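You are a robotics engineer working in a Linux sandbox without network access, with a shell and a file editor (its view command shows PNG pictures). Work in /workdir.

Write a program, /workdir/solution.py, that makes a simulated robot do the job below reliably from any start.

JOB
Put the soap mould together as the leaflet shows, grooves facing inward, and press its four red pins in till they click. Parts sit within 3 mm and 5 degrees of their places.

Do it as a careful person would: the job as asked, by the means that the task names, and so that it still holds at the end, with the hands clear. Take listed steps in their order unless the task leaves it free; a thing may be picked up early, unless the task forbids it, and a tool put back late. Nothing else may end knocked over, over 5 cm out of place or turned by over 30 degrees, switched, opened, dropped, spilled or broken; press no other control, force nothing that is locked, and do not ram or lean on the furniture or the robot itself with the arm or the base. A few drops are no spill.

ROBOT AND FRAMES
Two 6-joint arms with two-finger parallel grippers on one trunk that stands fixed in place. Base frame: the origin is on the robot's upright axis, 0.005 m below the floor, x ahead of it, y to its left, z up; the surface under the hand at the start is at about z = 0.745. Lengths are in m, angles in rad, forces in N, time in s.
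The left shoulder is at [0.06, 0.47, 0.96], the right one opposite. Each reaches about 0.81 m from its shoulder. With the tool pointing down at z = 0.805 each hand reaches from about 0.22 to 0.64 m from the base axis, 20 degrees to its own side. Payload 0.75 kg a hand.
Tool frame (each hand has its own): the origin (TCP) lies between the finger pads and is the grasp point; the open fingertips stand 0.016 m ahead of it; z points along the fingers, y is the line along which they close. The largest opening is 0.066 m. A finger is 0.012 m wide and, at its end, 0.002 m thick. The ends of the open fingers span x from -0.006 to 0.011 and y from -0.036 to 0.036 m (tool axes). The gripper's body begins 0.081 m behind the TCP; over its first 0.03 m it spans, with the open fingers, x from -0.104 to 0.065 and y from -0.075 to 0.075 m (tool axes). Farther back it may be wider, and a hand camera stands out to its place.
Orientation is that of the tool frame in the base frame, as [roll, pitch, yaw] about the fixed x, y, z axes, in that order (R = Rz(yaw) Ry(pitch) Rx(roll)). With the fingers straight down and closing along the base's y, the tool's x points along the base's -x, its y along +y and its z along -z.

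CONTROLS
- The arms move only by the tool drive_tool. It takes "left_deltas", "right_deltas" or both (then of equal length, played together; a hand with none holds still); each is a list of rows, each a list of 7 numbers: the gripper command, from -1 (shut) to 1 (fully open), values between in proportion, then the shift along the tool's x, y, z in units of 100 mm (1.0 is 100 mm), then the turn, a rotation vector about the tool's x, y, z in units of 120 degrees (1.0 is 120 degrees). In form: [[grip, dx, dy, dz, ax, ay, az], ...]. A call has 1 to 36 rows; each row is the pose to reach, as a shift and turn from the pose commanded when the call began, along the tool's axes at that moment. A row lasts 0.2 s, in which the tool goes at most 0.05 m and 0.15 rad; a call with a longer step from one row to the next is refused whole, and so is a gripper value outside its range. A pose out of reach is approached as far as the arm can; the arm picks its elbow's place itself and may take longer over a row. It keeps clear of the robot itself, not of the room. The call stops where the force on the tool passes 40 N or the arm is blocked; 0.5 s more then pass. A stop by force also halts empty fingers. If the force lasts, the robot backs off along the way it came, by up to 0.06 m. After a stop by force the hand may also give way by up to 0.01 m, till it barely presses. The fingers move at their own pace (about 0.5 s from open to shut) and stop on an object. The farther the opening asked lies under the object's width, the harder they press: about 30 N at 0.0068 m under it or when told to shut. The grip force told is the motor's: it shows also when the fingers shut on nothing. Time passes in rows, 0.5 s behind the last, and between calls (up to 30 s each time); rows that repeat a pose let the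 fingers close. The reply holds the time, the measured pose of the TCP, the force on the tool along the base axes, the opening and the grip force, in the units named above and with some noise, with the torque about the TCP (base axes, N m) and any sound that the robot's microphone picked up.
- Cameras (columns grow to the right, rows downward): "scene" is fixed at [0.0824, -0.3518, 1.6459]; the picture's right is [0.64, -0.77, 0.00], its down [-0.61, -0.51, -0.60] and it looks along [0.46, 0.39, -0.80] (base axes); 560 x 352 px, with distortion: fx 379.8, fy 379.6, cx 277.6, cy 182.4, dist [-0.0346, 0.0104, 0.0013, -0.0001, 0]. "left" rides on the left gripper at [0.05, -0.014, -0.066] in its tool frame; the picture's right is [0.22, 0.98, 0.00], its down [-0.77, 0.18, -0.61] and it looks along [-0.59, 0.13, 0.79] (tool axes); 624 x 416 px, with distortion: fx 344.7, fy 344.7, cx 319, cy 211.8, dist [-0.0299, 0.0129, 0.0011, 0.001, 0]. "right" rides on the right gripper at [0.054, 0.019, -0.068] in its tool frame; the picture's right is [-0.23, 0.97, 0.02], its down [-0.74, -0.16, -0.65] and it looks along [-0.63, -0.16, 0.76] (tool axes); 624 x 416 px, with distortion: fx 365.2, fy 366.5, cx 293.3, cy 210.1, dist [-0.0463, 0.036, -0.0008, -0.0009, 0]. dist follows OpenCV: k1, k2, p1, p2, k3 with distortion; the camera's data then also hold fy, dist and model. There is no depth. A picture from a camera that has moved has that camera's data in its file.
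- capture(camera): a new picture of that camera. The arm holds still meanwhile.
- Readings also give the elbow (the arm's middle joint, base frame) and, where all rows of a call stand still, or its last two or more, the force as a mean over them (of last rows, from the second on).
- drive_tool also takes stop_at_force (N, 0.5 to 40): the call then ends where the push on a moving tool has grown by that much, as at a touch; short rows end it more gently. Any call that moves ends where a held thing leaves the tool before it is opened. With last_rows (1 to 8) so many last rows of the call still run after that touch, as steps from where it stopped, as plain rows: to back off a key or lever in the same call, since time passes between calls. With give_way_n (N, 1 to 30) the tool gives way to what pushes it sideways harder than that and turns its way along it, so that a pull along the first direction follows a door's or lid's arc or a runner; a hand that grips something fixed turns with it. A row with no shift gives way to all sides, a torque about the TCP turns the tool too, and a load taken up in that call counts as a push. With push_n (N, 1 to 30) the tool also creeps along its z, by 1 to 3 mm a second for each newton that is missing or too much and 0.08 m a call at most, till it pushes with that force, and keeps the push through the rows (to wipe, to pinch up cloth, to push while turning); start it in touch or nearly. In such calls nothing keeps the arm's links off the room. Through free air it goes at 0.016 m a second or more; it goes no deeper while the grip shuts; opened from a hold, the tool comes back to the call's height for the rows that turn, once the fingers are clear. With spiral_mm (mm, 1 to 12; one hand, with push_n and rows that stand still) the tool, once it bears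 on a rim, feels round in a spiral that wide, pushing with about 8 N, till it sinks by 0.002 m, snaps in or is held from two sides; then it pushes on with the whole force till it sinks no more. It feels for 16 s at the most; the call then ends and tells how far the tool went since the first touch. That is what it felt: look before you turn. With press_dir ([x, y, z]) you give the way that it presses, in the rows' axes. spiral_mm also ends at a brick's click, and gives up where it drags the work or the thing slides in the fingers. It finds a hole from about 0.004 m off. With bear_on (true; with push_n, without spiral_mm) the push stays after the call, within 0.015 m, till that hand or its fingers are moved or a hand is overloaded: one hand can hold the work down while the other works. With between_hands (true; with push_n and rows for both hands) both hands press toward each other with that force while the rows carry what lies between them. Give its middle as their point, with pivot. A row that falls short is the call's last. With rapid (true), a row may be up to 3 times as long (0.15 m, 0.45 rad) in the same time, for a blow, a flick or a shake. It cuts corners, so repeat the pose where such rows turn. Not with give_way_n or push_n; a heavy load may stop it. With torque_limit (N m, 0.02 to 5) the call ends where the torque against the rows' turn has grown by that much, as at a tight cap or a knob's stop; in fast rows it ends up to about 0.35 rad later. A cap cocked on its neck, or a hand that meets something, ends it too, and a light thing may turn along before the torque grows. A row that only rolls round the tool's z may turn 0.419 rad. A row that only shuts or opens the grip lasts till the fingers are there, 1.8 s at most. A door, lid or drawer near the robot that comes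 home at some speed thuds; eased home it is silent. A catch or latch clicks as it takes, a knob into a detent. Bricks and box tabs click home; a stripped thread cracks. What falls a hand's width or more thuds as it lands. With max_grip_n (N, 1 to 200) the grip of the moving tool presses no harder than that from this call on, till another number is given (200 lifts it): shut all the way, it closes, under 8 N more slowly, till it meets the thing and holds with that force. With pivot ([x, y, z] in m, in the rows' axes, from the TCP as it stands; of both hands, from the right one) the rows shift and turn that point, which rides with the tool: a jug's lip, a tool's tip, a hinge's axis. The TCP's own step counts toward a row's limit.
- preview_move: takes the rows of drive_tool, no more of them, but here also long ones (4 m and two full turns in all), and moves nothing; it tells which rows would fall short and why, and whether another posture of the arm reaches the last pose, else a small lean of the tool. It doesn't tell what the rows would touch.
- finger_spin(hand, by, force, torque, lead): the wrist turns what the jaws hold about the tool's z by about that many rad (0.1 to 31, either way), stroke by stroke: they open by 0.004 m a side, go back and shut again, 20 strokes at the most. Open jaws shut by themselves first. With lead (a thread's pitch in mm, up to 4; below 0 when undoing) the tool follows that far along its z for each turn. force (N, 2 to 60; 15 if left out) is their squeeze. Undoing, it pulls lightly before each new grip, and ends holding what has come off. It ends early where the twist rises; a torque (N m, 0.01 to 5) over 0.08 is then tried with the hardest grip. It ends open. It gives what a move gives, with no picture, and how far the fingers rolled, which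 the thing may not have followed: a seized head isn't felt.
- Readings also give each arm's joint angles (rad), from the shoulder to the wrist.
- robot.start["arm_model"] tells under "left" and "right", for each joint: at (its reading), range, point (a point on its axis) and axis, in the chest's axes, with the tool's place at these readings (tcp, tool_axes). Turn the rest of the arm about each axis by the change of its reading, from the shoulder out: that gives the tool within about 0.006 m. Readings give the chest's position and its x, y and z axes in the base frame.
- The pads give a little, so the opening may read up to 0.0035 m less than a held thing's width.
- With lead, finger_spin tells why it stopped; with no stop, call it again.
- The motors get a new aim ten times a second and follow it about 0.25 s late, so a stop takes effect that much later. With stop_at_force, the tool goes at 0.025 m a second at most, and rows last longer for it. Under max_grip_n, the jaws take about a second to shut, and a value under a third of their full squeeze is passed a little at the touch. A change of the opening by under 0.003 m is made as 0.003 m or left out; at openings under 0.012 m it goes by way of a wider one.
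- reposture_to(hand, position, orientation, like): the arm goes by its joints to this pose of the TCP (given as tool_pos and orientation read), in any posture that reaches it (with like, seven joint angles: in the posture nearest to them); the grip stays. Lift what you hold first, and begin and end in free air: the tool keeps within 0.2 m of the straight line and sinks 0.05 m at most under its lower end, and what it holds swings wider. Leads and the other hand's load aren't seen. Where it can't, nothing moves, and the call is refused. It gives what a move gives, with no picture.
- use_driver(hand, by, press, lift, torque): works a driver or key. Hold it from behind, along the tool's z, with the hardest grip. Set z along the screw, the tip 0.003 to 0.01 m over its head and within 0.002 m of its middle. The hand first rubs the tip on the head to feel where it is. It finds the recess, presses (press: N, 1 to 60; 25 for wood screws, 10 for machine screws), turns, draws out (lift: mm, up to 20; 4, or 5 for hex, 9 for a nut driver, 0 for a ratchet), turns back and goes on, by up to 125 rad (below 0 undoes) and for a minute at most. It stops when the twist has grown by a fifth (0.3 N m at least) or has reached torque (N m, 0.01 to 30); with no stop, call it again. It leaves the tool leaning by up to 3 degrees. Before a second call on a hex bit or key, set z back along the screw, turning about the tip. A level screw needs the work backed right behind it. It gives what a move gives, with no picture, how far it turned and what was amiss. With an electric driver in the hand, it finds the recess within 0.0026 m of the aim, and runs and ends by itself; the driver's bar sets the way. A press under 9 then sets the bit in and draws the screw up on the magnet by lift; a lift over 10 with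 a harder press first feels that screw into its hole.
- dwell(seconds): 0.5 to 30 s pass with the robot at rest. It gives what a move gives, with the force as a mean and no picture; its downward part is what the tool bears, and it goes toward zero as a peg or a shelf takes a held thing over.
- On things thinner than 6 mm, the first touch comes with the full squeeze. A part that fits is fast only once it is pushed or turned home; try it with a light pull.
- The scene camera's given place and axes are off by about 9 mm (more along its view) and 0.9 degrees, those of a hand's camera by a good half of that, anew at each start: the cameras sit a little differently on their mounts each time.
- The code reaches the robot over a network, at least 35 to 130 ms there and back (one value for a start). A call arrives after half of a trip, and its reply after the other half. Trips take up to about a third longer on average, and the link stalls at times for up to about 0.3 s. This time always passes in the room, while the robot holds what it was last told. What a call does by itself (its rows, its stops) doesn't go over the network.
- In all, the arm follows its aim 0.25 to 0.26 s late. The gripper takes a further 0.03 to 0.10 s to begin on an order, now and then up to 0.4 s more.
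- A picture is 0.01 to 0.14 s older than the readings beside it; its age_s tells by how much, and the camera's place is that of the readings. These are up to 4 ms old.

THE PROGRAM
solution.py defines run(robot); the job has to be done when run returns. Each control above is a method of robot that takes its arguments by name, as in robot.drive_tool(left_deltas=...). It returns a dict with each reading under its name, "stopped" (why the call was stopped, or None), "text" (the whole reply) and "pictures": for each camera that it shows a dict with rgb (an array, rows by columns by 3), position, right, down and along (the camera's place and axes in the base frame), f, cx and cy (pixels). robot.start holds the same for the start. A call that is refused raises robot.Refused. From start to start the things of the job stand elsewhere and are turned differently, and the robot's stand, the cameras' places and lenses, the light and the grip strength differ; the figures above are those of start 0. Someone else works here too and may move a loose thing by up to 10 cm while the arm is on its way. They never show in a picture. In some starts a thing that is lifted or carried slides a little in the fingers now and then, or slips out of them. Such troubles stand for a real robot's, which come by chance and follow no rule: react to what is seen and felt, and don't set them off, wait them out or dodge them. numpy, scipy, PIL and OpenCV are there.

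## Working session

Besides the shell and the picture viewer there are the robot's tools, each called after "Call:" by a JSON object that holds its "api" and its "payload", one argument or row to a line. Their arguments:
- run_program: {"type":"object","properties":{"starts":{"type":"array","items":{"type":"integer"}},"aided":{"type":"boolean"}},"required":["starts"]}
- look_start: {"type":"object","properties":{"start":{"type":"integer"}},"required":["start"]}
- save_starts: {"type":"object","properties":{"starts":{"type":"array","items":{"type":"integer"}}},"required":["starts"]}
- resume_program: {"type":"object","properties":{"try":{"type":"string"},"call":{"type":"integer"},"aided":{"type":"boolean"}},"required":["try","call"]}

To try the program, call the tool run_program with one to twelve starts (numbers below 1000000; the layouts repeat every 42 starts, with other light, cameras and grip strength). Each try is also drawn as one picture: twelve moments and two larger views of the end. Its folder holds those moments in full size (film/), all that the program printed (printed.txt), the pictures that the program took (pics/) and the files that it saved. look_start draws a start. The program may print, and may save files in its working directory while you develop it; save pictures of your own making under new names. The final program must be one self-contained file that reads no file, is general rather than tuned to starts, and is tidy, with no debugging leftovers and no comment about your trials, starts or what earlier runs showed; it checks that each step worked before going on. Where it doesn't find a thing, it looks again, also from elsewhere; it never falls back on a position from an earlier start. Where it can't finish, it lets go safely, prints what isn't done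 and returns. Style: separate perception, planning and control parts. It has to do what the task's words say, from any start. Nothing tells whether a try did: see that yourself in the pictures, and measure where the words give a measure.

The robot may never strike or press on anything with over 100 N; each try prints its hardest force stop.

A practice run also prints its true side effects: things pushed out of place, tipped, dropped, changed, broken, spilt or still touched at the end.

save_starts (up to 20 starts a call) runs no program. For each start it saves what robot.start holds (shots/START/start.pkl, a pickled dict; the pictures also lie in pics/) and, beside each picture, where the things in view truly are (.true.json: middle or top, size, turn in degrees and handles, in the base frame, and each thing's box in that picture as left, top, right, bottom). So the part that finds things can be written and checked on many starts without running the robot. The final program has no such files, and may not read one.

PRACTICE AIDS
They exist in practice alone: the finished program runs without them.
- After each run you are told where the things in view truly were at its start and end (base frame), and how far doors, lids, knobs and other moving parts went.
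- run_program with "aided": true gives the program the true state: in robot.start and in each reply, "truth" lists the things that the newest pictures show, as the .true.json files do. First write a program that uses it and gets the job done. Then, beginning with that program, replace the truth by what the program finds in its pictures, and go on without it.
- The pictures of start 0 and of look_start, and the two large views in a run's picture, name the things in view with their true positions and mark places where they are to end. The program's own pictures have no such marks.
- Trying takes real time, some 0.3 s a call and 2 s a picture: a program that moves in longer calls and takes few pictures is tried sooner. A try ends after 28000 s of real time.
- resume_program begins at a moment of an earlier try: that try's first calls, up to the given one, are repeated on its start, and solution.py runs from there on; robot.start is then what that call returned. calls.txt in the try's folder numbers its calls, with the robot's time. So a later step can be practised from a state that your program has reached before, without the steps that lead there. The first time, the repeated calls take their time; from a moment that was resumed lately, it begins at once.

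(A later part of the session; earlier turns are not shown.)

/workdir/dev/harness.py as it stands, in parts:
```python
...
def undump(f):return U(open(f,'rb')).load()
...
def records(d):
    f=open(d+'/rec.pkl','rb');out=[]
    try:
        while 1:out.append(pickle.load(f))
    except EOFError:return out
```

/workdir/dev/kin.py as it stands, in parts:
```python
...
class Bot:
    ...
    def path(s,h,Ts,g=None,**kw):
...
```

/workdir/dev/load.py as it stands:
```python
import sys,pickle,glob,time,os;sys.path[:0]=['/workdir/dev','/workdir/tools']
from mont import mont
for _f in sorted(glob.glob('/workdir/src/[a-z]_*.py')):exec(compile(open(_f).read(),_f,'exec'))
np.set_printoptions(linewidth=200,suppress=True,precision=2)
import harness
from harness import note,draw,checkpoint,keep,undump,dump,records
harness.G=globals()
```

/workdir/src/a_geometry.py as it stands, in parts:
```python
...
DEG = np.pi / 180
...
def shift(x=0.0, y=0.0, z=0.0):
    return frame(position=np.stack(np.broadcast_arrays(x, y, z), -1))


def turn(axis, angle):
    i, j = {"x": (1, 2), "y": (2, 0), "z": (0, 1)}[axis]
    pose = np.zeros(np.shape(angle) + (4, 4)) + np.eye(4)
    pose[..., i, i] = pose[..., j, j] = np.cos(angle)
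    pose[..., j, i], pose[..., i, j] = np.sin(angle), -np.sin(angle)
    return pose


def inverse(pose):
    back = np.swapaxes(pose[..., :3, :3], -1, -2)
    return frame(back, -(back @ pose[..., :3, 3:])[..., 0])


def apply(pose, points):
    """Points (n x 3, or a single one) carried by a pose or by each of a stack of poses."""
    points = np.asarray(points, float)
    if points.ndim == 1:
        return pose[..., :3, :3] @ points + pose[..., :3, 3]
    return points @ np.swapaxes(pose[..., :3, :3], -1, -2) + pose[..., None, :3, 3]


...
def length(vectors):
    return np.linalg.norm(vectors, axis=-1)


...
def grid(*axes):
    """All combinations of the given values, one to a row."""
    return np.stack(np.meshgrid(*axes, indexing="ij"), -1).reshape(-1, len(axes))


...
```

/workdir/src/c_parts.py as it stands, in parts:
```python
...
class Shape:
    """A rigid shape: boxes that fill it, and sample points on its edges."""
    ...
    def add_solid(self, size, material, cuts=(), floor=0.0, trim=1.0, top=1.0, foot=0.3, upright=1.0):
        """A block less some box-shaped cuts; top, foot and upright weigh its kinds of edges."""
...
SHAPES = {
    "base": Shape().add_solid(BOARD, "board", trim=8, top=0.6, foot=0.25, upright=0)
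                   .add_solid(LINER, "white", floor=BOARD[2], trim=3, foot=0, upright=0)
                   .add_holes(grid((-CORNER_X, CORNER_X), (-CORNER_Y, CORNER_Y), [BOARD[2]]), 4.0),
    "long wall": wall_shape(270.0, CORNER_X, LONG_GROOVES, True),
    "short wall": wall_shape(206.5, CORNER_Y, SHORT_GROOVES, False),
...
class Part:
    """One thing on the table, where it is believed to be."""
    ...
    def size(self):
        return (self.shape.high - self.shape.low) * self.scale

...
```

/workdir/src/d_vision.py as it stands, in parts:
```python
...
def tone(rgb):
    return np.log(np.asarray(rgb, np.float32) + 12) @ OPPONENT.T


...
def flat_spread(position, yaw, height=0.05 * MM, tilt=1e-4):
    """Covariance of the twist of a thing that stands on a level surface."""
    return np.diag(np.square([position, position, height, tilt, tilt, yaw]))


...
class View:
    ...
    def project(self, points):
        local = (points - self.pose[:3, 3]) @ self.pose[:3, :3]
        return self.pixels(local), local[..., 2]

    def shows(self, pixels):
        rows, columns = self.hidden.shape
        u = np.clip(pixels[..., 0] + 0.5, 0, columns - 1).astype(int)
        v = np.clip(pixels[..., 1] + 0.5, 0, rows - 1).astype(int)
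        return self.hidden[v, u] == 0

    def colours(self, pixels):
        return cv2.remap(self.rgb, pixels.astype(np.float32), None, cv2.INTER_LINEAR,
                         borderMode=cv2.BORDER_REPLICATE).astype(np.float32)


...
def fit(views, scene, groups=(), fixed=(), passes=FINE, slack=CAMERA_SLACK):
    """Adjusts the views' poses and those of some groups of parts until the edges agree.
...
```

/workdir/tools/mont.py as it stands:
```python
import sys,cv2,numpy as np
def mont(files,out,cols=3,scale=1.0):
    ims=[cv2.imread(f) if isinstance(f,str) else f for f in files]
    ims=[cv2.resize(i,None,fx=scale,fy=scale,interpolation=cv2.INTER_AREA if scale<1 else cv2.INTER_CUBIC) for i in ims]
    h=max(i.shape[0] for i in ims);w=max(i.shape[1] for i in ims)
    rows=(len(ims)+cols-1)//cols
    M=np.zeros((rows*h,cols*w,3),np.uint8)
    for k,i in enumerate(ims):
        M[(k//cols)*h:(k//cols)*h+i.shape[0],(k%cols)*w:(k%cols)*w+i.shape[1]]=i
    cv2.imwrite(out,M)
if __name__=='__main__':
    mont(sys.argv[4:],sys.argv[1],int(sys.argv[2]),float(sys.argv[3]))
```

Call:
{"api": "run_program", "payload": {
  "starts": [2,3,5,6,7,9,10,11,13,14,16,18],
  "aided": true
}}

```text
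start 2: the program ran to its end; ended at 122 s after 78 calls; force stops 0; side effects: none; picture: runs/011_start2/film.png
truly, at the start (base frame, m): long mould wall middle [0.409, 0.272, 0.768], turned 8.0 degrees; short mould wall middle [0.324, 0.483, 0.768], turned -148.0 degrees; long mould wall middle [0.416, 0.333, 0.768], turned -1.0 degrees; short mould wall middle [0.246, 0.247, 0.768], turned -80.0 degrees; long divider middle [0.591, -0.102, 0.775], turned 1.0 degrees; long divider middle [0.591, -0.131, 0.775], turned -179.0 degrees; short divider middle [0.592, -0.161, 0.775], turned -179.0 degrees; short divider middle [0.593, -0.19, 0.775], turned -179.0 degrees; short divider middle [0.593, -0.22, 0.775], turned -180.0 degrees; short divider middle [0.594, -0.249, 0.775], turned -179.0 degrees; locking pin middle [0.376, -0.151, 0.754], turned -87.0 degrees; locking pin middle [0.245, 0.094, 0.754], turned -140.0 degrees; locking pin middle [0.412, -0.169, 0.754], turned 76.0 degrees; locking pin middle [0.383, 0.238, 0.754], turned 74.0 degrees; pin block middle [0.299, 0.044, 0.764], turned -76.0 degrees; mould base middle [0.459, 0.083, 0.758], turned -76.0 degrees
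truly, at the end (base frame, m): long mould wall middle [0.409, 0.272, 0.768], turned 8.0 degrees; short mould wall middle [0.324, 0.483, 0.768], turned -148.0 degrees; long mould wall middle [0.416, 0.333, 0.768], turned -1.0 degrees; short mould wall middle [0.246, 0.247, 0.768], turned -80.0 degrees; long divider middle [0.591, -0.102, 0.775], turned 1.0 degrees; long divider middle [0.591, -0.131, 0.775], turned -179.0 degrees; short divider middle [0.592, -0.161, 0.775], turned -179.0 degrees; short divider middle [0.593, -0.19, 0.775], turned -179.0 degrees; short divider middle [0.593, -0.22, 0.775], turned -180.0 degrees; short divider middle [0.594, -0.249, 0.775], turned -179.0 degrees; locking pin middle [0.376, -0.151, 0.754], turned -87.0 degrees; locking pin middle [0.245, 0.094, 0.754], turned -140.0 degrees; locking pin middle [0.412, -0.169, 0.754], turned 76.0 degrees; locking pin middle [0.383, 0.238, 0.754], turned 74.0 degrees

start 3: the program ran to its end; ended at 55 s after 28 calls; force stops 0; side effects: none; picture: runs/011_start3/film.png
truly, at the start (base frame, m): long mould wall middle [0.557, 0.395, 0.766], turned 19.0 degrees; short mould wall middle [0.418, 0.311, 0.766], turned 14.0 degrees; long mould wall middle [0.521, 0.269, 0.766], turned 9.0 degrees; short mould wall middle [0.487, 0.466, 0.766], turned 6.0 degrees; long divider middle [0.563, -0.203, 0.772], turned -166.0 degrees; long divider middle [0.57, -0.231, 0.772], turned -166.0 degrees; short divider middle [0.577, -0.259, 0.772], turned -166.0 degrees; short divider middle [0.584, -0.288, 0.772], turned -166.0 degrees; short divider middle [0.591, -0.316, 0.772], turned -166.0 degrees; short divider middle [0.598, -0.344, 0.772], turned -166.0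 degrees; locking pin middle [0.356, 0.192, 0.752], turned 93.0 degrees; locking pin middle [0.387, 0.224, 0.752], turned 53.0 degrees; locking pin middle [0.407, -0.258, 0.752], turned -147.0 degrees; locking pin middle [0.405, -0.089, 0.752], turned 94.0 degrees; pin block middle [0.363, -0.016, 0.761], turned -80.0 degrees; divider holder middle [0.581, -0.273, 0.754], turned -76.0 degrees
truly, at the end (base frame, m): long mould wall middle [0.557, 0.395, 0.766], turned 19.0 degrees; short mould wall middle [0.418, 0.311, 0.766], turned 14.0 degrees; long mould wall middle [0.521, 0.269, 0.766], turned 9.0 degrees; short mould wall middle [0.487, 0.466, 0.766], turned 6.0 degrees; long divider middle [0.563, -0.203, 0.772], turned -166.0 degrees; long divider middle [0.57, -0.231, 0.772], turned -166.0 degrees; short divider middle [0.577, -0.259, 0.772], turned -166.0 degrees; short divider middle [0.584, -0.288, 0.772], turned -166.0 degrees; short divider middle [0.591, -0.316, 0.772], turned -166.0 degrees; short divider middle [0.598, -0.344, 0.772], turned -166.0 degrees; locking pin middle [0.356, 0.192, 0.752], turned 93.0 degrees; locking pin middle [0.387, 0.224, 0.752], turned 53.0 degrees; locking pin middle [0.407, -0.258, 0.752], turned -147.0 degrees; locking pin middle [0.405, -0.089, 0.752], turned 94.0 degrees; divider holder middle [0.581, -0.273, 0.754], turned -76.0 degrees
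Traceback (most recent call last):
  File "/workdir/dev/harness.py", line 58, in main
    else:run(R)
         ~~~^^^
  File "solution.py", line 1150, in run
    Job(robot).work()
    ~~~~~~~~~~~~~~~^^
  File "solution.py", line 1131, in work
    for posture in plan_calibration(bench, arm, 11):
                   ~~~~~~~~~~~~~~~~^^^^^^^^^^^^^^^^
  File "solution.py", line 996, in plan_calibration
    chosen.append(worth.argmax())
                  ~~~~~~~~~~~~^^
ValueError: attempt to get argmax of an empty sequence

start 5: the program ran to its end; ended at 115 s after 78 calls; force stops 0; side effects: none; picture: runs/011_start5/film.png
truly, at the start (base frame, m): long mould wall middle [0.555, 0.402, 0.763], turned 161.0 degrees; short mould wall middle [0.631, 0.137, 0.763], turned 156.0 degrees; long mould wall middle [0.581, 0.212, 0.763], turned -3.0 degrees; short mould wall middle [0.64, 0.28, 0.763], turned 152.0 degrees; long divider middle [0.523, -0.255, 0.77], turned -45.0 degrees; long divider middle [0.502, -0.276, 0.77], turned 135.0 degrees; short divider middle [0.482, -0.297, 0.77], turned 135.0 degrees; short divider middle [0.461, -0.317, 0.77], turned 135.0 degrees; short divider middle [0.44, -0.338, 0.77], turned 135.0 degrees; short divider middle [0.419, -0.359, 0.77], turned -44.0 degrees; locking pin middle [0.301, -0.061, 0.749], turned 127.0 degrees; locking pin middle [0.399, 0.199, 0.749], turned -110.0 degrees; locking pin middle [0.303, -0.163, 0.75], turned 118.0 degrees; locking pin middle [0.309, -0.275, 0.75], turned -138.0 degrees; pin block middle [0.336, -0.039, 0.759], turned -100.0 degrees; divider holder middle [0.471, -0.307, 0.752], turned -135.0 degrees
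truly, at the end (base frame, m): long mould wall middle [0.555, 0.402, 0.763], turned 161.0 degrees; short mould wall middle [0.631, 0.137, 0.763], turned 156.0 degrees; long mould wall middle [0.581, 0.212, 0.763], turned -3.0 degrees; short mould wall middle [0.64, 0.28, 0.763], turned 152.0 degrees; long divider middle [0.523, -0.255, 0.77], turned -45.0 degrees; long divider middle [0.502, -0.276, 0.77], turned 135.0 degrees; short divider middle [0.482, -0.297, 0.77], turned 135.0 degrees; short divider middle [0.461, -0.317, 0.77], turned 135.0 degrees; short divider middle [0.44, -0.338, 0.77], turned 135.0 degrees; short divider middle [0.419, -0.359, 0.77], turned -44.0 degrees; locking pin middle [0.303, -0.163, 0.75], turned 118.0 degrees; locking pin middle [0.309, -0.275, 0.75], turned -138.0 degrees; divider holder middle [0.471, -0.307, 0.752], turned -135.0 degrees

start 6: the program ran to its end; ended at 144 s after 80 calls; force stops 0; side effects: none; picture: runs/011_start6/film.png
truly, at the start (base frame, m): long mould wall middle [0.437, 0.296, 0.753], turned -8.0 degrees; short mould wall middle [0.481, 0.39, 0.753], turned -149.0 degrees; long mould wall middle [0.434, 0.238, 0.753], turned -14.0 degrees; short mould wall middle [0.48, 0.113, 0.753], turned -7.0 degrees; long divider middle [0.393, -0.284, 0.76], turned 136.0 degrees; long divider middle [0.373, -0.304, 0.76], turned 136.0 degrees; short divider middle [0.354, -0.325, 0.76], turned 136.0 degrees; short divider middle [0.334, -0.345, 0.76], turned 136.0 degrees; short divider middle [0.315, -0.366, 0.76], turned 136.0 degrees; short divider middle [0.295, -0.386, 0.76], turned 136.0 degrees; locking pin middle [0.257, 0.098, 0.74], turned -102.0 degrees; locking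 pin middle [0.199, -0.244, 0.74], turned -156.0 degrees; locking pin middle [0.29, 0.183, 0.74], turned -171.0 degrees; locking pin middle [0.209, -0.009, 0.74], turned -171.0 degrees; pin block middle [0.248, -0.027, 0.75], turned -101.0 degrees; mould base middle [0.41, -0.059, 0.743], turned -101.0 degrees
truly, at the end (base frame, m): long mould wall middle [0.437, 0.296, 0.753], turned -8.0 degrees; short mould wall middle [0.481, 0.39, 0.753], turned -149.0 degrees; long mould wall middle [0.434, 0.238, 0.753], turned -14.0 degrees; short mould wall middle [0.48, 0.113, 0.753], turned -7.0 degrees; long divider middle [0.393, -0.284, 0.76], turned 136.0 degrees; long divider middle [0.373, -0.304, 0.76], turned 136.0 degrees; short divider middle [0.354, -0.325, 0.76], turned 136.0 degrees; short divider middle [0.334, -0.345, 0.76], turned 136.0 degrees; short divider middle [0.315, -0.366, 0.76], turned 136.0 degrees; short divider middle [0.295, -0.386, 0.76], turned 136.0 degrees; locking pin middle [0.257, 0.098, 0.74], turned -102.0 degrees; locking pin middle [0.199, -0.244, 0.74], turned -156.0 degrees; locking pin middle [0.29, 0.183, 0.74], turned -171.0 degrees; locking pin middle [0.209, -0.009, 0.74], turned -171.0 degrees; divider holder middle [0.344, -0.335, 0.742], turned -134.0 degrees

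start 7: the program ran to its end; ended at 118 s after 78 calls; force stops 0; side effects: none; picture: runs/011_start7/film.png
truly, at the start (base frame, m): long mould wall middle [0.485, 0.362, 0.77], turned -4.0 degrees; short mould wall middle [0.481, 0.254, 0.77], turned 14.0 degrees; long mould wall middle [0.485, 0.308, 0.77], turned 3.0 degrees; short mould wall middle [0.561, 0.524, 0.77], turned 76.0 degrees; long divider middle [0.536, -0.181, 0.776], turned 143.0 degrees; long divider middle [0.518, -0.205, 0.776], turned 143.0 degrees; short divider middle [0.5, -0.228, 0.776], turned 143.0 degrees; short divider middle [0.482, -0.252, 0.776], turned 143.0 degrees; short divider middle [0.465, -0.275, 0.776], turned 143.0 degrees; short divider middle [0.447, -0.299, 0.776], turned 143.0 degrees; locking pin middle [0.311, 0.294, 0.756], turned -72.0 degrees; locking pin middle [0.313, 0.195, 0.756], turned -162.0 degrees; locking pin middle [0.326, -0.039, 0.756], turned -70.0 degrees; locking pin middle [0.369, -0.183, 0.756], turned -138.0 degrees; pin block middle [0.313, 0.059, 0.765], turned -91.0 degrees; divider holder middle [0.491, -0.24, 0.758], turned -127.0 degrees
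truly, at the end (base frame, m): long mould wall middle [0.485, 0.362, 0.77], turned -4.0 degrees; short mould wall middle [0.481, 0.254, 0.77], turned 14.0 degrees; long mould wall middle [0.485, 0.308, 0.77], turned 3.0 degrees; short mould wall middle [0.561, 0.524, 0.77], turned 76.0 degrees; long divider middle [0.536, -0.181, 0.776], turned 143.0 degrees; long divider middle [0.518, -0.205, 0.776], turned 143.0 degrees; short divider middle [0.5, -0.228, 0.776], turned 143.0 degrees; short divider middle [0.482, -0.252, 0.776], turned 143.0 degrees; short divider middle [0.465, -0.275, 0.776], turned 143.0 degrees; short divider middle [0.447, -0.299, 0.776], turned 143.0 degrees; locking pin middle [0.311, 0.294, 0.756], turned -72.0 degrees; locking pin middle [0.313, 0.195, 0.756], turned -162.0 degrees; locking pin middle [0.369, -0.183, 0.756], turned -138.0 degrees; divider holder middle [0.491, -0.24, 0.758], turned -127.0 degrees

start 9: the program ran to its end; ended at 122 s after 77 calls; force stops 0; side effects: none; picture: runs/011_start9/film.png
truly, at the start (base frame, m): long mould wall middle [0.493, 0.2, 0.769], turned -2.0 degrees; short mould wall middle [0.421, 0.311, 0.769], turned 2.0 degrees; long mould wall middle [0.489, 0.236, 0.769], turned -3.0 degrees; short mould wall middle [0.608, 0.439, 0.769], turned -113.0 degrees; long divider middle [0.516, -0.257, 0.775], turned -164.0 degrees; long divider middle [0.524, -0.284, 0.775], turned -164.0 degrees; short divider middle [0.531, -0.311, 0.775], turned 15.0 degrees; short divider middle [0.539, -0.338, 0.775], turned -164.0 degrees; short divider middle [0.546, -0.365, 0.775], turned -164.0 degrees; short divider middle [0.554, -0.392, 0.775], turned 16.0 degrees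; locking pin middle [0.313, 0.02, 0.756], turned 136.0 degrees; locking pin middle [0.321, 0.179, 0.756], turned 105.0 degrees; locking pin middle [0.369, 0.084, 0.756], turned 165.0 degrees; locking pin middle [0.333, -0.133, 0.756], turned -76.0 degrees; pin block middle [0.347, -0.02, 0.765], turned -88.0 degrees; mould base middle [0.534, -0.02, 0.76], turned -100.0 degrees
truly, at the end (base frame, m): long mould wall middle [0.493, 0.2, 0.769], turned -2.0 degrees; short mould wall middle [0.421, 0.311, 0.769], turned 2.0 degrees; long mould wall middle [0.489, 0.236, 0.769], turned -3.0 degrees; short mould wall middle [0.608, 0.439, 0.769], turned -113.0 degrees; long divider middle [0.516, -0.257, 0.775], turned -164.0 degrees; long divider middle [0.524, -0.284, 0.775], turned -164.0 degrees; short divider middle [0.531, -0.311, 0.775], turned 15.0 degrees; short divider middle [0.539, -0.338, 0.775], turned -164.0 degrees; short divider middle [0.546, -0.365, 0.775], turned -164.0 degrees; short divider middle [0.554, -0.392, 0.775], turned 16.0 degrees; locking pin middle [0.313, 0.02, 0.756], turned 136.0 degrees; locking pin middle [0.321, 0.179, 0.756], turned 105.0 degrees; locking pin middle [0.369, 0.084, 0.756], turned 165.0 degrees; locking pin middle [0.333, -0.133, 0.756], turned -76.0 degrees; divider holder middle [0.535, -0.324, 0.758], turned -74.0 degrees

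start 10: the program ran to its end; ended at 117 s after 77 calls; force stops 0; side effects: none; picture: runs/011_start10/film.png
truly, at the start (base frame, m): long mould wall middle [0.418, 0.32, 0.771], turned 5.0 degrees; short mould wall middle [0.35, 0.467, 0.771], turned -177.0 degrees; long mould wall middle [0.364, 0.582, 0.771], turned 0.0 degrees; short mould wall middle [0.456, 0.412, 0.771], turned 36.0 degrees; long divider middle [0.474, -0.067, 0.778], turned -165.0 degrees; long divider middle [0.482, -0.096, 0.778], turned -165.0 degrees; short divider middle [0.489, -0.124, 0.778], turned -165.0 degrees; short divider middle [0.496, -0.152, 0.778], turned -165.0 degrees; short divider middle [0.504, -0.18, 0.778], turned -165.0 degrees; short divider middle [0.511, -0.208, 0.778], turned 15.0 degrees; locking pin middle [0.238, 0.296, 0.757], turned 56.0 degrees; locking pin middle [0.284, 0.202, 0.757], turned 142.0 degrees; locking pin middle [0.284, 0.26, 0.757], turned 68.0 degrees; locking pin middle [0.269, 0.362, 0.757], turned 167.0 degrees; divider holder middle [0.493, -0.138, 0.76], turned -75.0 degrees; pin block middle [0.287, 0.1, 0.766], turned -80.0 degrees
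truly, at the end (base frame, m): long mould wall middle [0.418, 0.32, 0.771], turned 5.0 degrees; short mould wall middle [0.35, 0.467, 0.771], turned -177.0 degrees; long mould wall middle [0.364, 0.582, 0.771], turned 0.0 degrees; short mould wall middle [0.456, 0.412, 0.771], turned 36.0 degrees; long divider middle [0.474, -0.067, 0.778], turned -165.0 degrees; long divider middle [0.482, -0.096, 0.778], turned -165.0 degrees; short divider middle [0.489, -0.124, 0.778], turned -165.0 degrees; short divider middle [0.496, -0.152, 0.778], turned -165.0 degrees; short divider middle [0.504, -0.18, 0.778], turned -165.0 degrees; short divider middle [0.511, -0.208, 0.778], turned 15.0 degrees; locking pin middle [0.238, 0.296, 0.757], turned 56.0 degrees; locking pin middle [0.284, 0.202, 0.757], turned 142.0 degrees; locking pin middle [0.284, 0.26, 0.757], turned 68.0 degrees; locking pin middle [0.269, 0.362, 0.757], turned 167.0 degrees; pin block middle [0.287, 0.1, 0.766], turned -80.0 degrees; mould base middle [0.449, 0.129, 0.761], turned -80.0 degrees

start 11: the program ran to its end; ended at 124 s after 78 calls; force stops 0; side effects: none; picture: runs/011_start11/film.png
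truly, at the start (base frame, m): long mould wall middle [0.479, 0.363, 0.761], turned 1.0 degrees; short mould wall middle [0.43, 0.2, 0.761], turned -171.0 degrees; long mould wall middle [0.566, 0.457, 0.761], turned -176.0 degrees; short mould wall middle [0.486, 0.275, 0.761], turned 5.0 degrees; long divider middle [0.509, -0.2, 0.767], turned -167.0 degrees; long divider middle [0.515, -0.228, 0.767], turned -167.0 degrees; short divider middle [0.522, -0.256, 0.767], turned -167.0 degrees; short divider middle [0.528, -0.284, 0.767], turned -167.0 degrees; short divider middle [0.534, -0.311, 0.767], turned 13.0 degrees; short divider middle [0.54, -0.339, 0.767], turned -167.0 degrees; locking pin middle [0.367, 0.109, 0.747], turned -133.0 degrees; locking pin middle [0.334, -0.133, 0.747], turned 154.0 degrees; locking pin middle [0.312, -0.222, 0.747], turned 153.0 degrees; locking pin middle [0.37, -0.278, 0.747], turned 105.0 degrees; pin block middle [0.321, 0.012, 0.756], turned -89.0 degrees; mould base middle [0.544, 0.019, 0.751], turned -92.0 degrees
truly, at the end (base frame, m): long mould wall middle [0.479, 0.363, 0.761], turned 1.0 degrees; short mould wall middle [0.43, 0.2, 0.761], turned -171.0 degrees; long mould wall middle [0.566, 0.457, 0.761], turned -176.0 degrees; short mould wall middle [0.486, 0.275, 0.761], turned 5.0 degrees; long divider middle [0.509, -0.2, 0.767], turned -167.0 degrees; long divider middle [0.515, -0.228, 0.767], turned -167.0 degrees; short divider middle [0.522, -0.256, 0.767], turned -167.0 degrees; short divider middle [0.528, -0.284, 0.767], turned -167.0 degrees; short divider middle [0.534, -0.311, 0.767], turned 13.0 degrees; short divider middle [0.54, -0.339, 0.767], turned -167.0 degrees; locking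 pin middle [0.334, -0.133, 0.747], turned 154.0 degrees; locking pin middle [0.312, -0.222, 0.747], turned 153.0 degrees; locking pin middle [0.37, -0.278, 0.747], turned 105.0 degrees; divider holder middle [0.525, -0.27, 0.75], turned -77.0 degrees

start 13: the program ran to its end; ended at 119 s after 77 calls; force stops 0; side effects: none; picture: runs/011_start13/film.png
truly, at the start (base frame, m): long mould wall middle [0.548, 0.304, 0.762], turned -2.0 degrees; short mould wall middle [0.53, 0.254, 0.762], turned -1.0 degrees; long mould wall middle [0.536, 0.196, 0.762], turned 0.0 degrees; short mould wall middle [0.489, 0.395, 0.762], turned 154.0 degrees; long divider middle [0.46, -0.259, 0.768], turned -168.0 degrees; long divider middle [0.466, -0.288, 0.768], turned -168.0 degrees; short divider middle [0.472, -0.317, 0.768], turned -168.0 degrees; short divider middle [0.478, -0.346, 0.768], turned -168.0 degrees; short divider middle [0.484, -0.375, 0.768], turned -168.0 degrees; short divider middle [0.49, -0.405, 0.768], turned -168.0 degrees; locking pin middle [0.361, 0.203, 0.747], turned -152.0 degrees; locking pin middle [0.363, -0.191, 0.747], turned 142.0 degrees; locking pin middle [0.335, 0.116, 0.747], turned 118.0 degrees; locking pin middle [0.311, -0.031, 0.747], turned 154.0 degrees; pin block middle [0.35, 0.012, 0.757], turned -92.0 degrees; mould base middle [0.535, -0.006, 0.751], turned -101.0 degrees
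truly, at the end (base frame, m): long mould wall middle [0.548, 0.304, 0.762], turned -2.0 degrees; long mould wall middle [0.536, 0.196, 0.762], turned 0.0 degrees; short mould wall middle [0.489, 0.395, 0.762], turned 154.0 degrees; long divider middle [0.46, -0.259, 0.768], turned -168.0 degrees; long divider middle [0.466, -0.288, 0.768], turned -168.0 degrees; short divider middle [0.472, -0.317, 0.768], turned -168.0 degrees; short divider middle [0.478, -0.346, 0.768], turned -168.0 degrees; short divider middle [0.484, -0.375, 0.768], turned -168.0 degrees; short divider middle [0.49, -0.405, 0.768], turned -168.0 degrees; locking pin middle [0.363, -0.191, 0.747], turned 142.0 degrees; locking pin middle [0.311, -0.031, 0.747], turned 154.0 degrees; divider holder middle [0.475, -0.332, 0.75], turned -78.0 degrees

start 14: the program ran to its end; ended at 108 s after 77 calls; force stops 0; side effects: none; picture: runs/011_start14/film.png
truly, at the start (base frame, m): long mould wall middle [0.494, 0.453, 0.762], turned -178.0 degrees; short mould wall middle [0.487, 0.509, 0.762], turned 1.0 degrees; long mould wall middle [0.532, 0.34, 0.762], turned 7.0 degrees; short mould wall middle [0.436, 0.41, 0.762], turned -175.0 degrees; long divider middle [0.614, -0.111, 0.768], turned 156.0 degrees; long divider middle [0.602, -0.138, 0.768], turned 156.0 degrees; short divider middle [0.59, -0.165, 0.768], turned 156.0 degrees; short divider middle [0.579, -0.191, 0.768], turned 156.0 degrees; short divider middle [0.567, -0.218, 0.768], turned 156.0 degrees; short divider middle [0.555, -0.244, 0.768], turned 156.0 degrees; locking pin middle [0.324, -0.043, 0.748], turned 143.0 degrees; locking pin middle [0.417, -0.19, 0.748], turned -103.0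 degrees; locking pin middle [0.353, 0.329, 0.748], turned 159.0 degrees; locking pin middle [0.363, 0.234, 0.748], turned 68.0 degrees; pin block middle [0.355, 0.092, 0.757], turned -88.0 degrees; mould base middle [0.52, 0.099, 0.752], turned -88.0 degrees
truly, at the end (base frame, m): long mould wall middle [0.494, 0.453, 0.762], turned -178.0 degrees; short mould wall middle [0.487, 0.509, 0.762], turned 1.0 degrees; long mould wall middle [0.532, 0.34, 0.762], turned 7.0 degrees; short mould wall middle [0.436, 0.41, 0.762], turned -175.0 degrees; long divider middle [0.614, -0.111, 0.768], turned 156.0 degrees; long divider middle [0.602, -0.138, 0.768], turned 156.0 degrees; short divider middle [0.59, -0.165, 0.768], turned 156.0 degrees; short divider middle [0.579, -0.191, 0.768], turned 156.0 degrees; short divider middle [0.567, -0.218, 0.768], turned 156.0 degrees; short divider middle [0.555, -0.244, 0.768], turned 156.0 degrees; locking pin middle [0.324, -0.043, 0.748], turned 143.0 degrees; locking pin middle [0.417, -0.19, 0.748], turned -103.0 degrees; locking pin middle [0.353, 0.329, 0.748], turned 159.0 degrees; locking pin middle [0.363, 0.234, 0.748], turned 68.0 degrees

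start 16: the program ran to its end; ended at 131 s after 77 calls; force stops 0; side effects: none; picture: runs/011_start16/film.png
truly, at the start (base frame, m): long mould wall middle [0.544, 0.25, 0.768], turned 11.0 degrees; short mould wall middle [0.411, 0.481, 0.768], turned 15.0 degrees; long mould wall middle [0.396, 0.273, 0.768], turned -164.0 degrees; short mould wall middle [0.487, 0.352, 0.768], turned 1.0 degrees; long divider middle [0.549, -0.201, 0.774], turned -170.0 degrees; long divider middle [0.568, -0.227, 0.774], turned -171.0 degrees; short divider middle [0.559, -0.257, 0.774], turned -170.0 degrees; short divider middle [0.564, -0.286, 0.774], turned -170.0 degrees; short divider middle [0.569, -0.314, 0.774], turned -170.0 degrees; short divider middle [0.573, -0.342, 0.774], turned -170.0 degrees; locking pin middle [0.362, -0.037, 0.773], turned 145.0 degrees; locking pin middle [0.337, 0.161, 0.754], turned -83.0 degrees; locking pin middle [0.319, 0.099, 0.754], turned 126.0 degrees; locking pin middle [0.353, -0.147, 0.754], turned -46.0 degrees; pin block middle [0.329, -0.03, 0.763], turned -79.0 degrees; mould base middle [0.502, 0.026, 0.758], turned -81.0 degrees
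truly, at the end (base frame, m): long mould wall middle [0.544, 0.25, 0.768], turned 11.0 degrees; short mould wall middle [0.411, 0.481, 0.768], turned 15.0 degrees; long mould wall middle [0.396, 0.273, 0.768], turned -164.0 degrees; short mould wall middle [0.487, 0.352, 0.768], turned 1.0 degrees; long divider middle [0.549, -0.201, 0.774], turned -170.0 degrees; long divider middle [0.568, -0.227, 0.774], turned -171.0 degrees; short divider middle [0.559, -0.257, 0.774], turned -170.0 degrees; short divider middle [0.564, -0.286, 0.774], turned -170.0 degrees; short divider middle [0.569, -0.314, 0.774], turned -170.0 degrees; short divider middle [0.573, -0.342, 0.774], turned -170.0 degrees; locking pin middle [0.362, -0.037, 0.773], turned 145.0 degrees; locking pin middle [0.337, 0.161, 0.754], turned -83.0 degrees; locking pin middle [0.319, 0.099, 0.754], turned 126.0 degrees; locking pin middle [0.353, -0.147, 0.754], turned -46.0 degrees; divider holder middle [0.561, -0.271, 0.756], turned -80.0 degrees

start 18: the program ran to its end; ended at 128 s after 77 calls; force stops 0; side effects: none; picture: runs/011_start18/film.png
truly, at the start (base frame, m): long mould wall middle [0.476, 0.254, 0.76], turned 7.0 degrees; short mould wall middle [0.386, 0.383, 0.76], turned -167.0 degrees; long mould wall middle [0.506, 0.44, 0.76], turned -29.0 degrees; short mould wall middle [0.496, 0.298, 0.76], turned -178.0 degrees; long divider middle [0.602, -0.193, 0.766], turned 141.0 degrees; long divider middle [0.584, -0.216, 0.766], turned 141.0 degrees; short divider middle [0.565, -0.239, 0.766], turned 141.0 degrees; short divider middle [0.547, -0.262, 0.766], turned 141.0 degrees; short divider middle [0.529, -0.285, 0.766], turned 141.0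 degrees; short divider middle [0.51, -0.308, 0.766], turned 141.0 degrees; locking pin middle [0.355, -0.096, 0.746], turned -54.0 degrees; locking pin middle [0.407, -0.202, 0.746], turned -142.0 degrees; locking pin middle [0.348, -0.143, 0.746], turned -102.0 degrees; locking pin middle [0.316, -0.008, 0.746], turned 142.0 degrees; pin block middle [0.354, 0.039, 0.756], turned -83.0 degrees; mould base middle [0.524, 0.062, 0.75], turned -81.0 degrees
truly, at the end (base frame, m): long mould wall middle [0.476, 0.254, 0.76], turned 7.0 degrees; short mould wall middle [0.386, 0.383, 0.76], turned -167.0 degrees; long mould wall middle [0.506, 0.44, 0.76], turned -29.0 degrees; short mould wall middle [0.496, 0.298, 0.76], turned -178.0 degrees; long divider middle [0.602, -0.193, 0.766], turned 141.0 degrees; long divider middle [0.584, -0.216, 0.766], turned 141.0 degrees; short divider middle [0.565, -0.239, 0.766], turned 141.0 degrees; short divider middle [0.547, -0.262, 0.766], turned 141.0 degrees; short divider middle [0.529, -0.285, 0.766], turned 141.0 degrees; short divider middle [0.51, -0.308, 0.766], turned 141.0 degrees; locking pin middle [0.355, -0.096, 0.746], turned -54.0 degrees; locking pin middle [0.407, -0.202, 0.746], turned -142.0 degrees; locking pin middle [0.348, -0.143, 0.746], turned -102.0 degrees; locking pin middle [0.316, -0.008, 0.746], turned 142.0 degrees; divider holder middle [0.556, -0.25, 0.748], turned -129.0 degrees
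```

```bash
cd /workdir; for d in runs/011_*; do echo $d $(grep -E "base" $d/notes.txt|cut -c12-) $(grep cal $d/notes.txt | tail -1|cut -c12-) $(grep -E "END|CRASH|TEXT" $d/notes.txt); done
```

```text
runs/011_start10 base 0.844 [463.5 131.8 745.0] cal 22 22 22 0.995 1.010 77 117.2 END cpu 9.115 real 105.003
runs/011_start11 base 0.733 [545.1 69.6 745.0] cal 22 22 22 0.914 0.993 78 123.7 END cpu 9.145 real 104.026
runs/011_start13 base 0.878 [541.3 -44.2 745.0] cal 22 22 22 1.061 1.036 77 119.4 END cpu 9.227 real 105.481
runs/011_start14 base 0.158 [315.9 258.7 745.0] 77 107.6 END cpu 8.096 real 93.667
runs/011_start16 base 0.916 [508.7 25.5 745.0] cal 22 22 22 0.972 0.993 77 130.9 END cpu 8.869 real 108.795
runs/011_start18 base 0.834 [517.6 71.5 745.0] cal 22 22 22 1.237 1.028 77 128.0 END cpu 9.159 real 109.781
runs/011_start2 base 0.892 [459.5 82.6 745.0] cal 22 22 22 0.893 1.023 78 122.1 END cpu 8.940 real 104.230
runs/011_start3 base 0.106 [346.8 348.2 745.0] ution.py", line 996, in plan_calibration 28 55.1 CRASH Traceback (most recent call last): 28 55.1 END cpu 0.714 real 42.774
runs/011_start5 base 0.321 [623.2 -205.9 745.0] 78 115.2 END cpu 8.154 real 105.517
runs/011_start6 base 1.260 [415.1 -41.8 745.0] cal 22 22 22 0.778 0.983 80 144.3 END cpu 8.970 real 115.917
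runs/011_start7 base 0.188 [282.4 207.6 745.0] 78 118.4 END cpu 8.162 real 101.935
runs/011_start9 base 1.216 [530.2 -17.9 745.0] cal 22 22 22 0.813 0.976 77 122.1 END cpu 8.985 real 104.171
```

```bash
cd /workdir; python tools/mont.py tmp/m.png 4 0.75 runs/011_start{3,5,7,14,11,13,18,10}/pics/005_scene.png
```

```text
[ WARN:0@0.010] global loadsave.cpp:275 findDecoder imread_('runs/011_start3/pics/005_scene.png'): can't open/read file: check file path/integrity
[ WARN:0@0.010] global loadsave.cpp:275 findDecoder imread_('runs/011_start5/pics/005_scene.png'): can't open/read file: check file path/integrity
[ WARN:0@0.010] global loadsave.cpp:275 findDecoder imread_('runs/011_start7/pics/005_scene.png'): can't open/read file: check file path/integrity
[ WARN:0@0.010] global loadsave.cpp:275 findDecoder imread_('runs/011_start14/pics/005_scene.png'): can't open/read file: check file path/integrity
[ WARN:0@0.010] global loadsave.cpp:275 findDecoder imread_('runs/011_start11/pics/005_scene.png'): can't open/read file: check file path/integrity
[ WARN:0@0.010] global loadsave.cpp:275 findDecoder imread_('runs/011_start13/pics/005_scene.png'): can't open/read file: check file path/integrity
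[ WARN:0@0.010] global loadsave.cpp:275 findDecoder imread_('runs/011_start18/pics/005_scene.png'): can't open/read file: check file path/integrity
Traceback (most recent call last):
  File "/workdir/tools/mont.py", line 12, in <module>
    mont(sys.argv[4:],sys.argv[1],int(sys.argv[2]),float(sys.argv[3]))
    ~~~~^^^^^^^^^^^^^^^^^^^^^^^^^^^^^^^^^^^^^^^^^^^^^^^^^^^^^^^^^^^^^^
  File "/workdir/tools/mont.py", line 4, in mont
    ims=[cv2.resize(i,None,fx=scale,fy=scale,interpolation=cv2.INTER_AREA if scale<1 else cv2.INTER_CUBIC) for i in ims]
         ~~~~~~~~~~^^^^^^^^^^^^^^^^^^^^^^^^^^^^^^^^^^^^^^^^^^^^^^^^^^^^^^^^^^^^^^^^^^^^^^^^^^^^^^^^^^^^^^^
cv2.error: OpenCV(4.12.0) /io/opencv/modules/imgproc/src/resize.cpp:4208: error: (-215:Assertion failed) !ssize.empty() in function 'resize'
```

View /workdir/tmp/m.png

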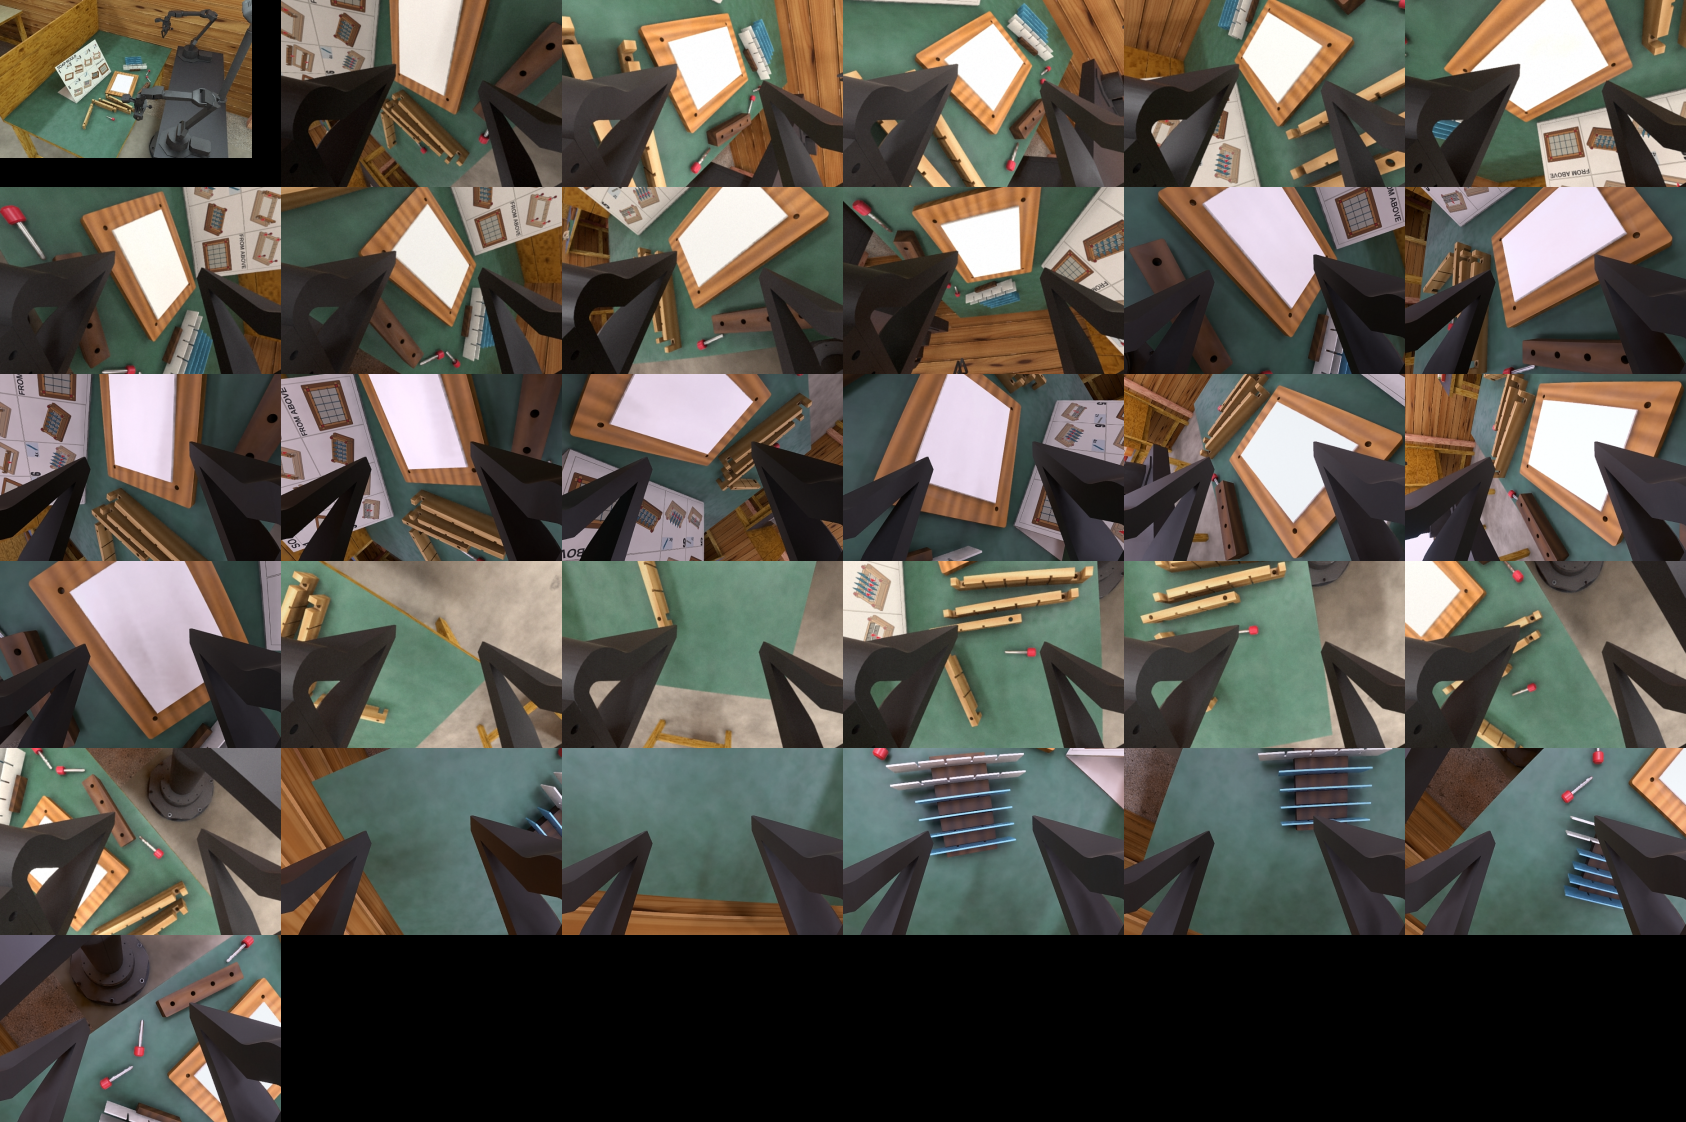

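```bash
cd /workdir; ls runs/011_start5/pics | head -16 | tr '\n' ' '; rm tmp/m.png; python tools/mont.py tmp/m.png 4 0.7 runs/011_start{3,5,7,14,11,13,18,10}/pics/00[1-9]_scene.png
```

```text
000_left.json 000_left.png 000_right.json 000_right.png 000_scene.json 000_scene.png 001_left.json 001_left.png 002_right.json 002_right.png 006_scene.json 006_scene.png 008_left.json 008_left.png 011_left.json 011_left.png 
```

View /workdir/tmp/m.png

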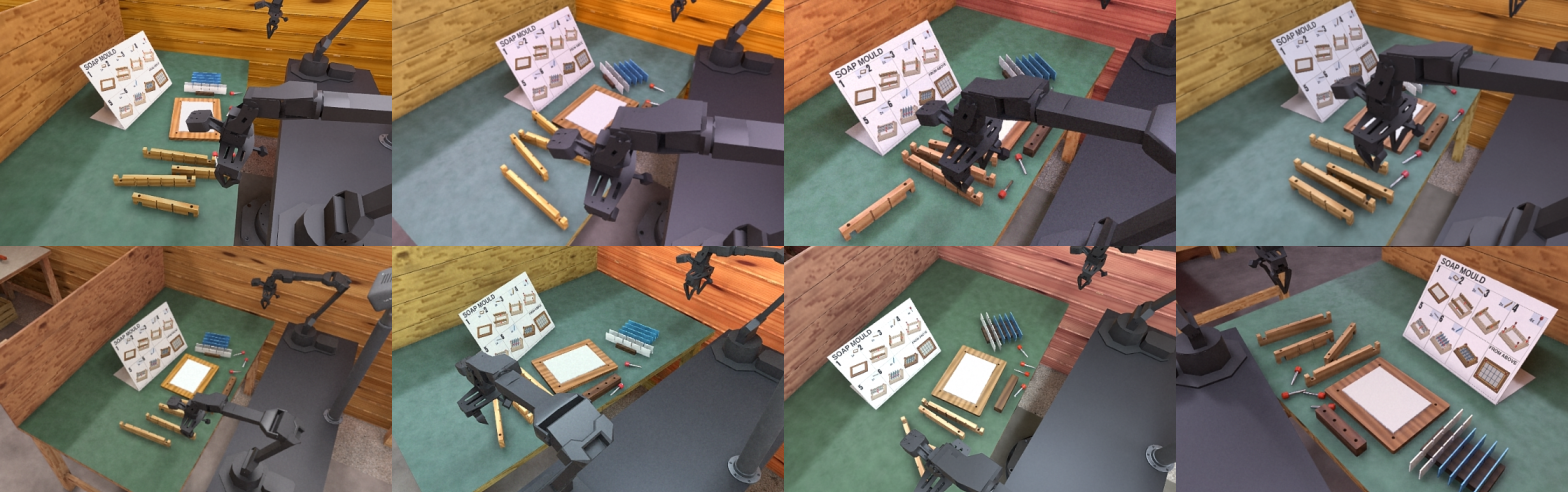

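```bash
cd /workdir; cat >> dev/load.py <<'E'
NAMES={'long mould wall':'long wall','short mould wall':'short wall','long divider':'long divider','short divider':'short divider','locking pin':'pin','pin block':'block','divider holder':'holder','mould base':'base'}
SHAPES["guard"]=Shape().add_solid((1000,200,260),"white")
def truth_of(d,upto=1e9):
    T={}
    for c,n,kw,r in records(d):
        if c>upto:break
        for t in r.get('truth') or []:
            if not any(k[0]==t['name'] and length(np.subtract(k[1],t['centre']))<.004 for k in T):T[(t['name'],tuple(t['centre']))]=t
    return list(T.values())
def true_parts(d,base):
    T=truth_of(d);b=[t for t in T if t['name']=='mould base'][0]
    f=lambda t:shift(*t['centre'][:2],t['foot_top_z'][0])@turn('z',t['yaw']*DEG)
    M=base.pose@inverse(f(b));out=[]
    for t in T:
        p=Part(NAMES[t['name']],M@f(t),base.scale);p.t=t;p.c=apply(M,t['centre']);out.append(p)
    return out
def surveys():
    for f in sorted(glob.glob('/workdir/runs/01[0-2]_*/ck_*survey.pkl')):
        j=undump(f)
        if len(j.cal)>10:yield os.path.dirname(f),j
E
cat > dev/t_col.py <<'E'
from load import *
for d,j in surveys():
    P=[p for p in true_parts(d,j.bench.base) if p.kind!='pin']
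    for h in(0,1):
        R={}
        for v in [v for v in j.survey+j.cal if v.arm is j.bench.arms[h]]:
            t=tone(v.rgb);m=(t[...,1]<-.08)&(v.hidden==0)&(t[...,0]>3.6);mat=np.median(t[m],0);R.setdefault('mat',[]).append(mat)
            if v not in j.survey:continue
            r=t[(t[...,1]-mat[1]>1.15)]
            if len(r)>30:R.setdefault('red',[]).append(np.median(r,0)-mat)
            for p in P:
                if p.kind=='holder':continue
                q=Part(p.kind,p.pose,p.scale);res=fit([v],[q],[([q],flat_spread(.002,.01))],slack=(1e-4,1e-4));v.pose=v.reckoned
                px=v.project(apply(q.pose,grid(np.linspace(-.4,.4,30)*p.size[0],[0],[p.size[2]])))[0];px=px[v.shows(px)]
                if len(px)>10:R.setdefault(p.kind[-4:] if 'wall' in p.kind else p.kind[:5],[]).append(np.median(tone(v.colours(px[None])[0]),0)-mat)
        print(d[-7:],h,' '.join(f"{k}{np.median(x,0)}" for k,x in sorted(R.items())))
E
export OPENBLAS_NUM_THREADS=1; python dev/t_col.py
```

```text
_start0 0 block[-0.02  0.58  0.16] mat[ 4.61 -0.27  0.13] red[-0.09  1.45  0.2 ] wall[0.44 0.4  0.26]
_start0 1 block[0.02 0.63 0.26] long [ 0.61  0.34 -0.04] mat[ 4.51 -0.33  0.04] red[-0.45  1.25  0.48] short[ 0.46 -0.07 -0.23]Traceback (most recent call last):
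  File "/workdir/dev/t_col.py", line 3, in <module>
    P=[p for p in true_parts(d,j.bench.base) if p.kind!='pin']
                  ~~~~~~~~~~^^^^^^^^^^^^^^^^
  File "/workdir/dev/load.py", line 22, in true_parts
    p=Part(NAMES[t['name']],M@f(t),base.scale);p.t=t;p.c=apply(M,t['centre']);out.append(p)
           ~~~~~^^^^^^^^^^^
KeyError: 'soap mould leaflet'
```

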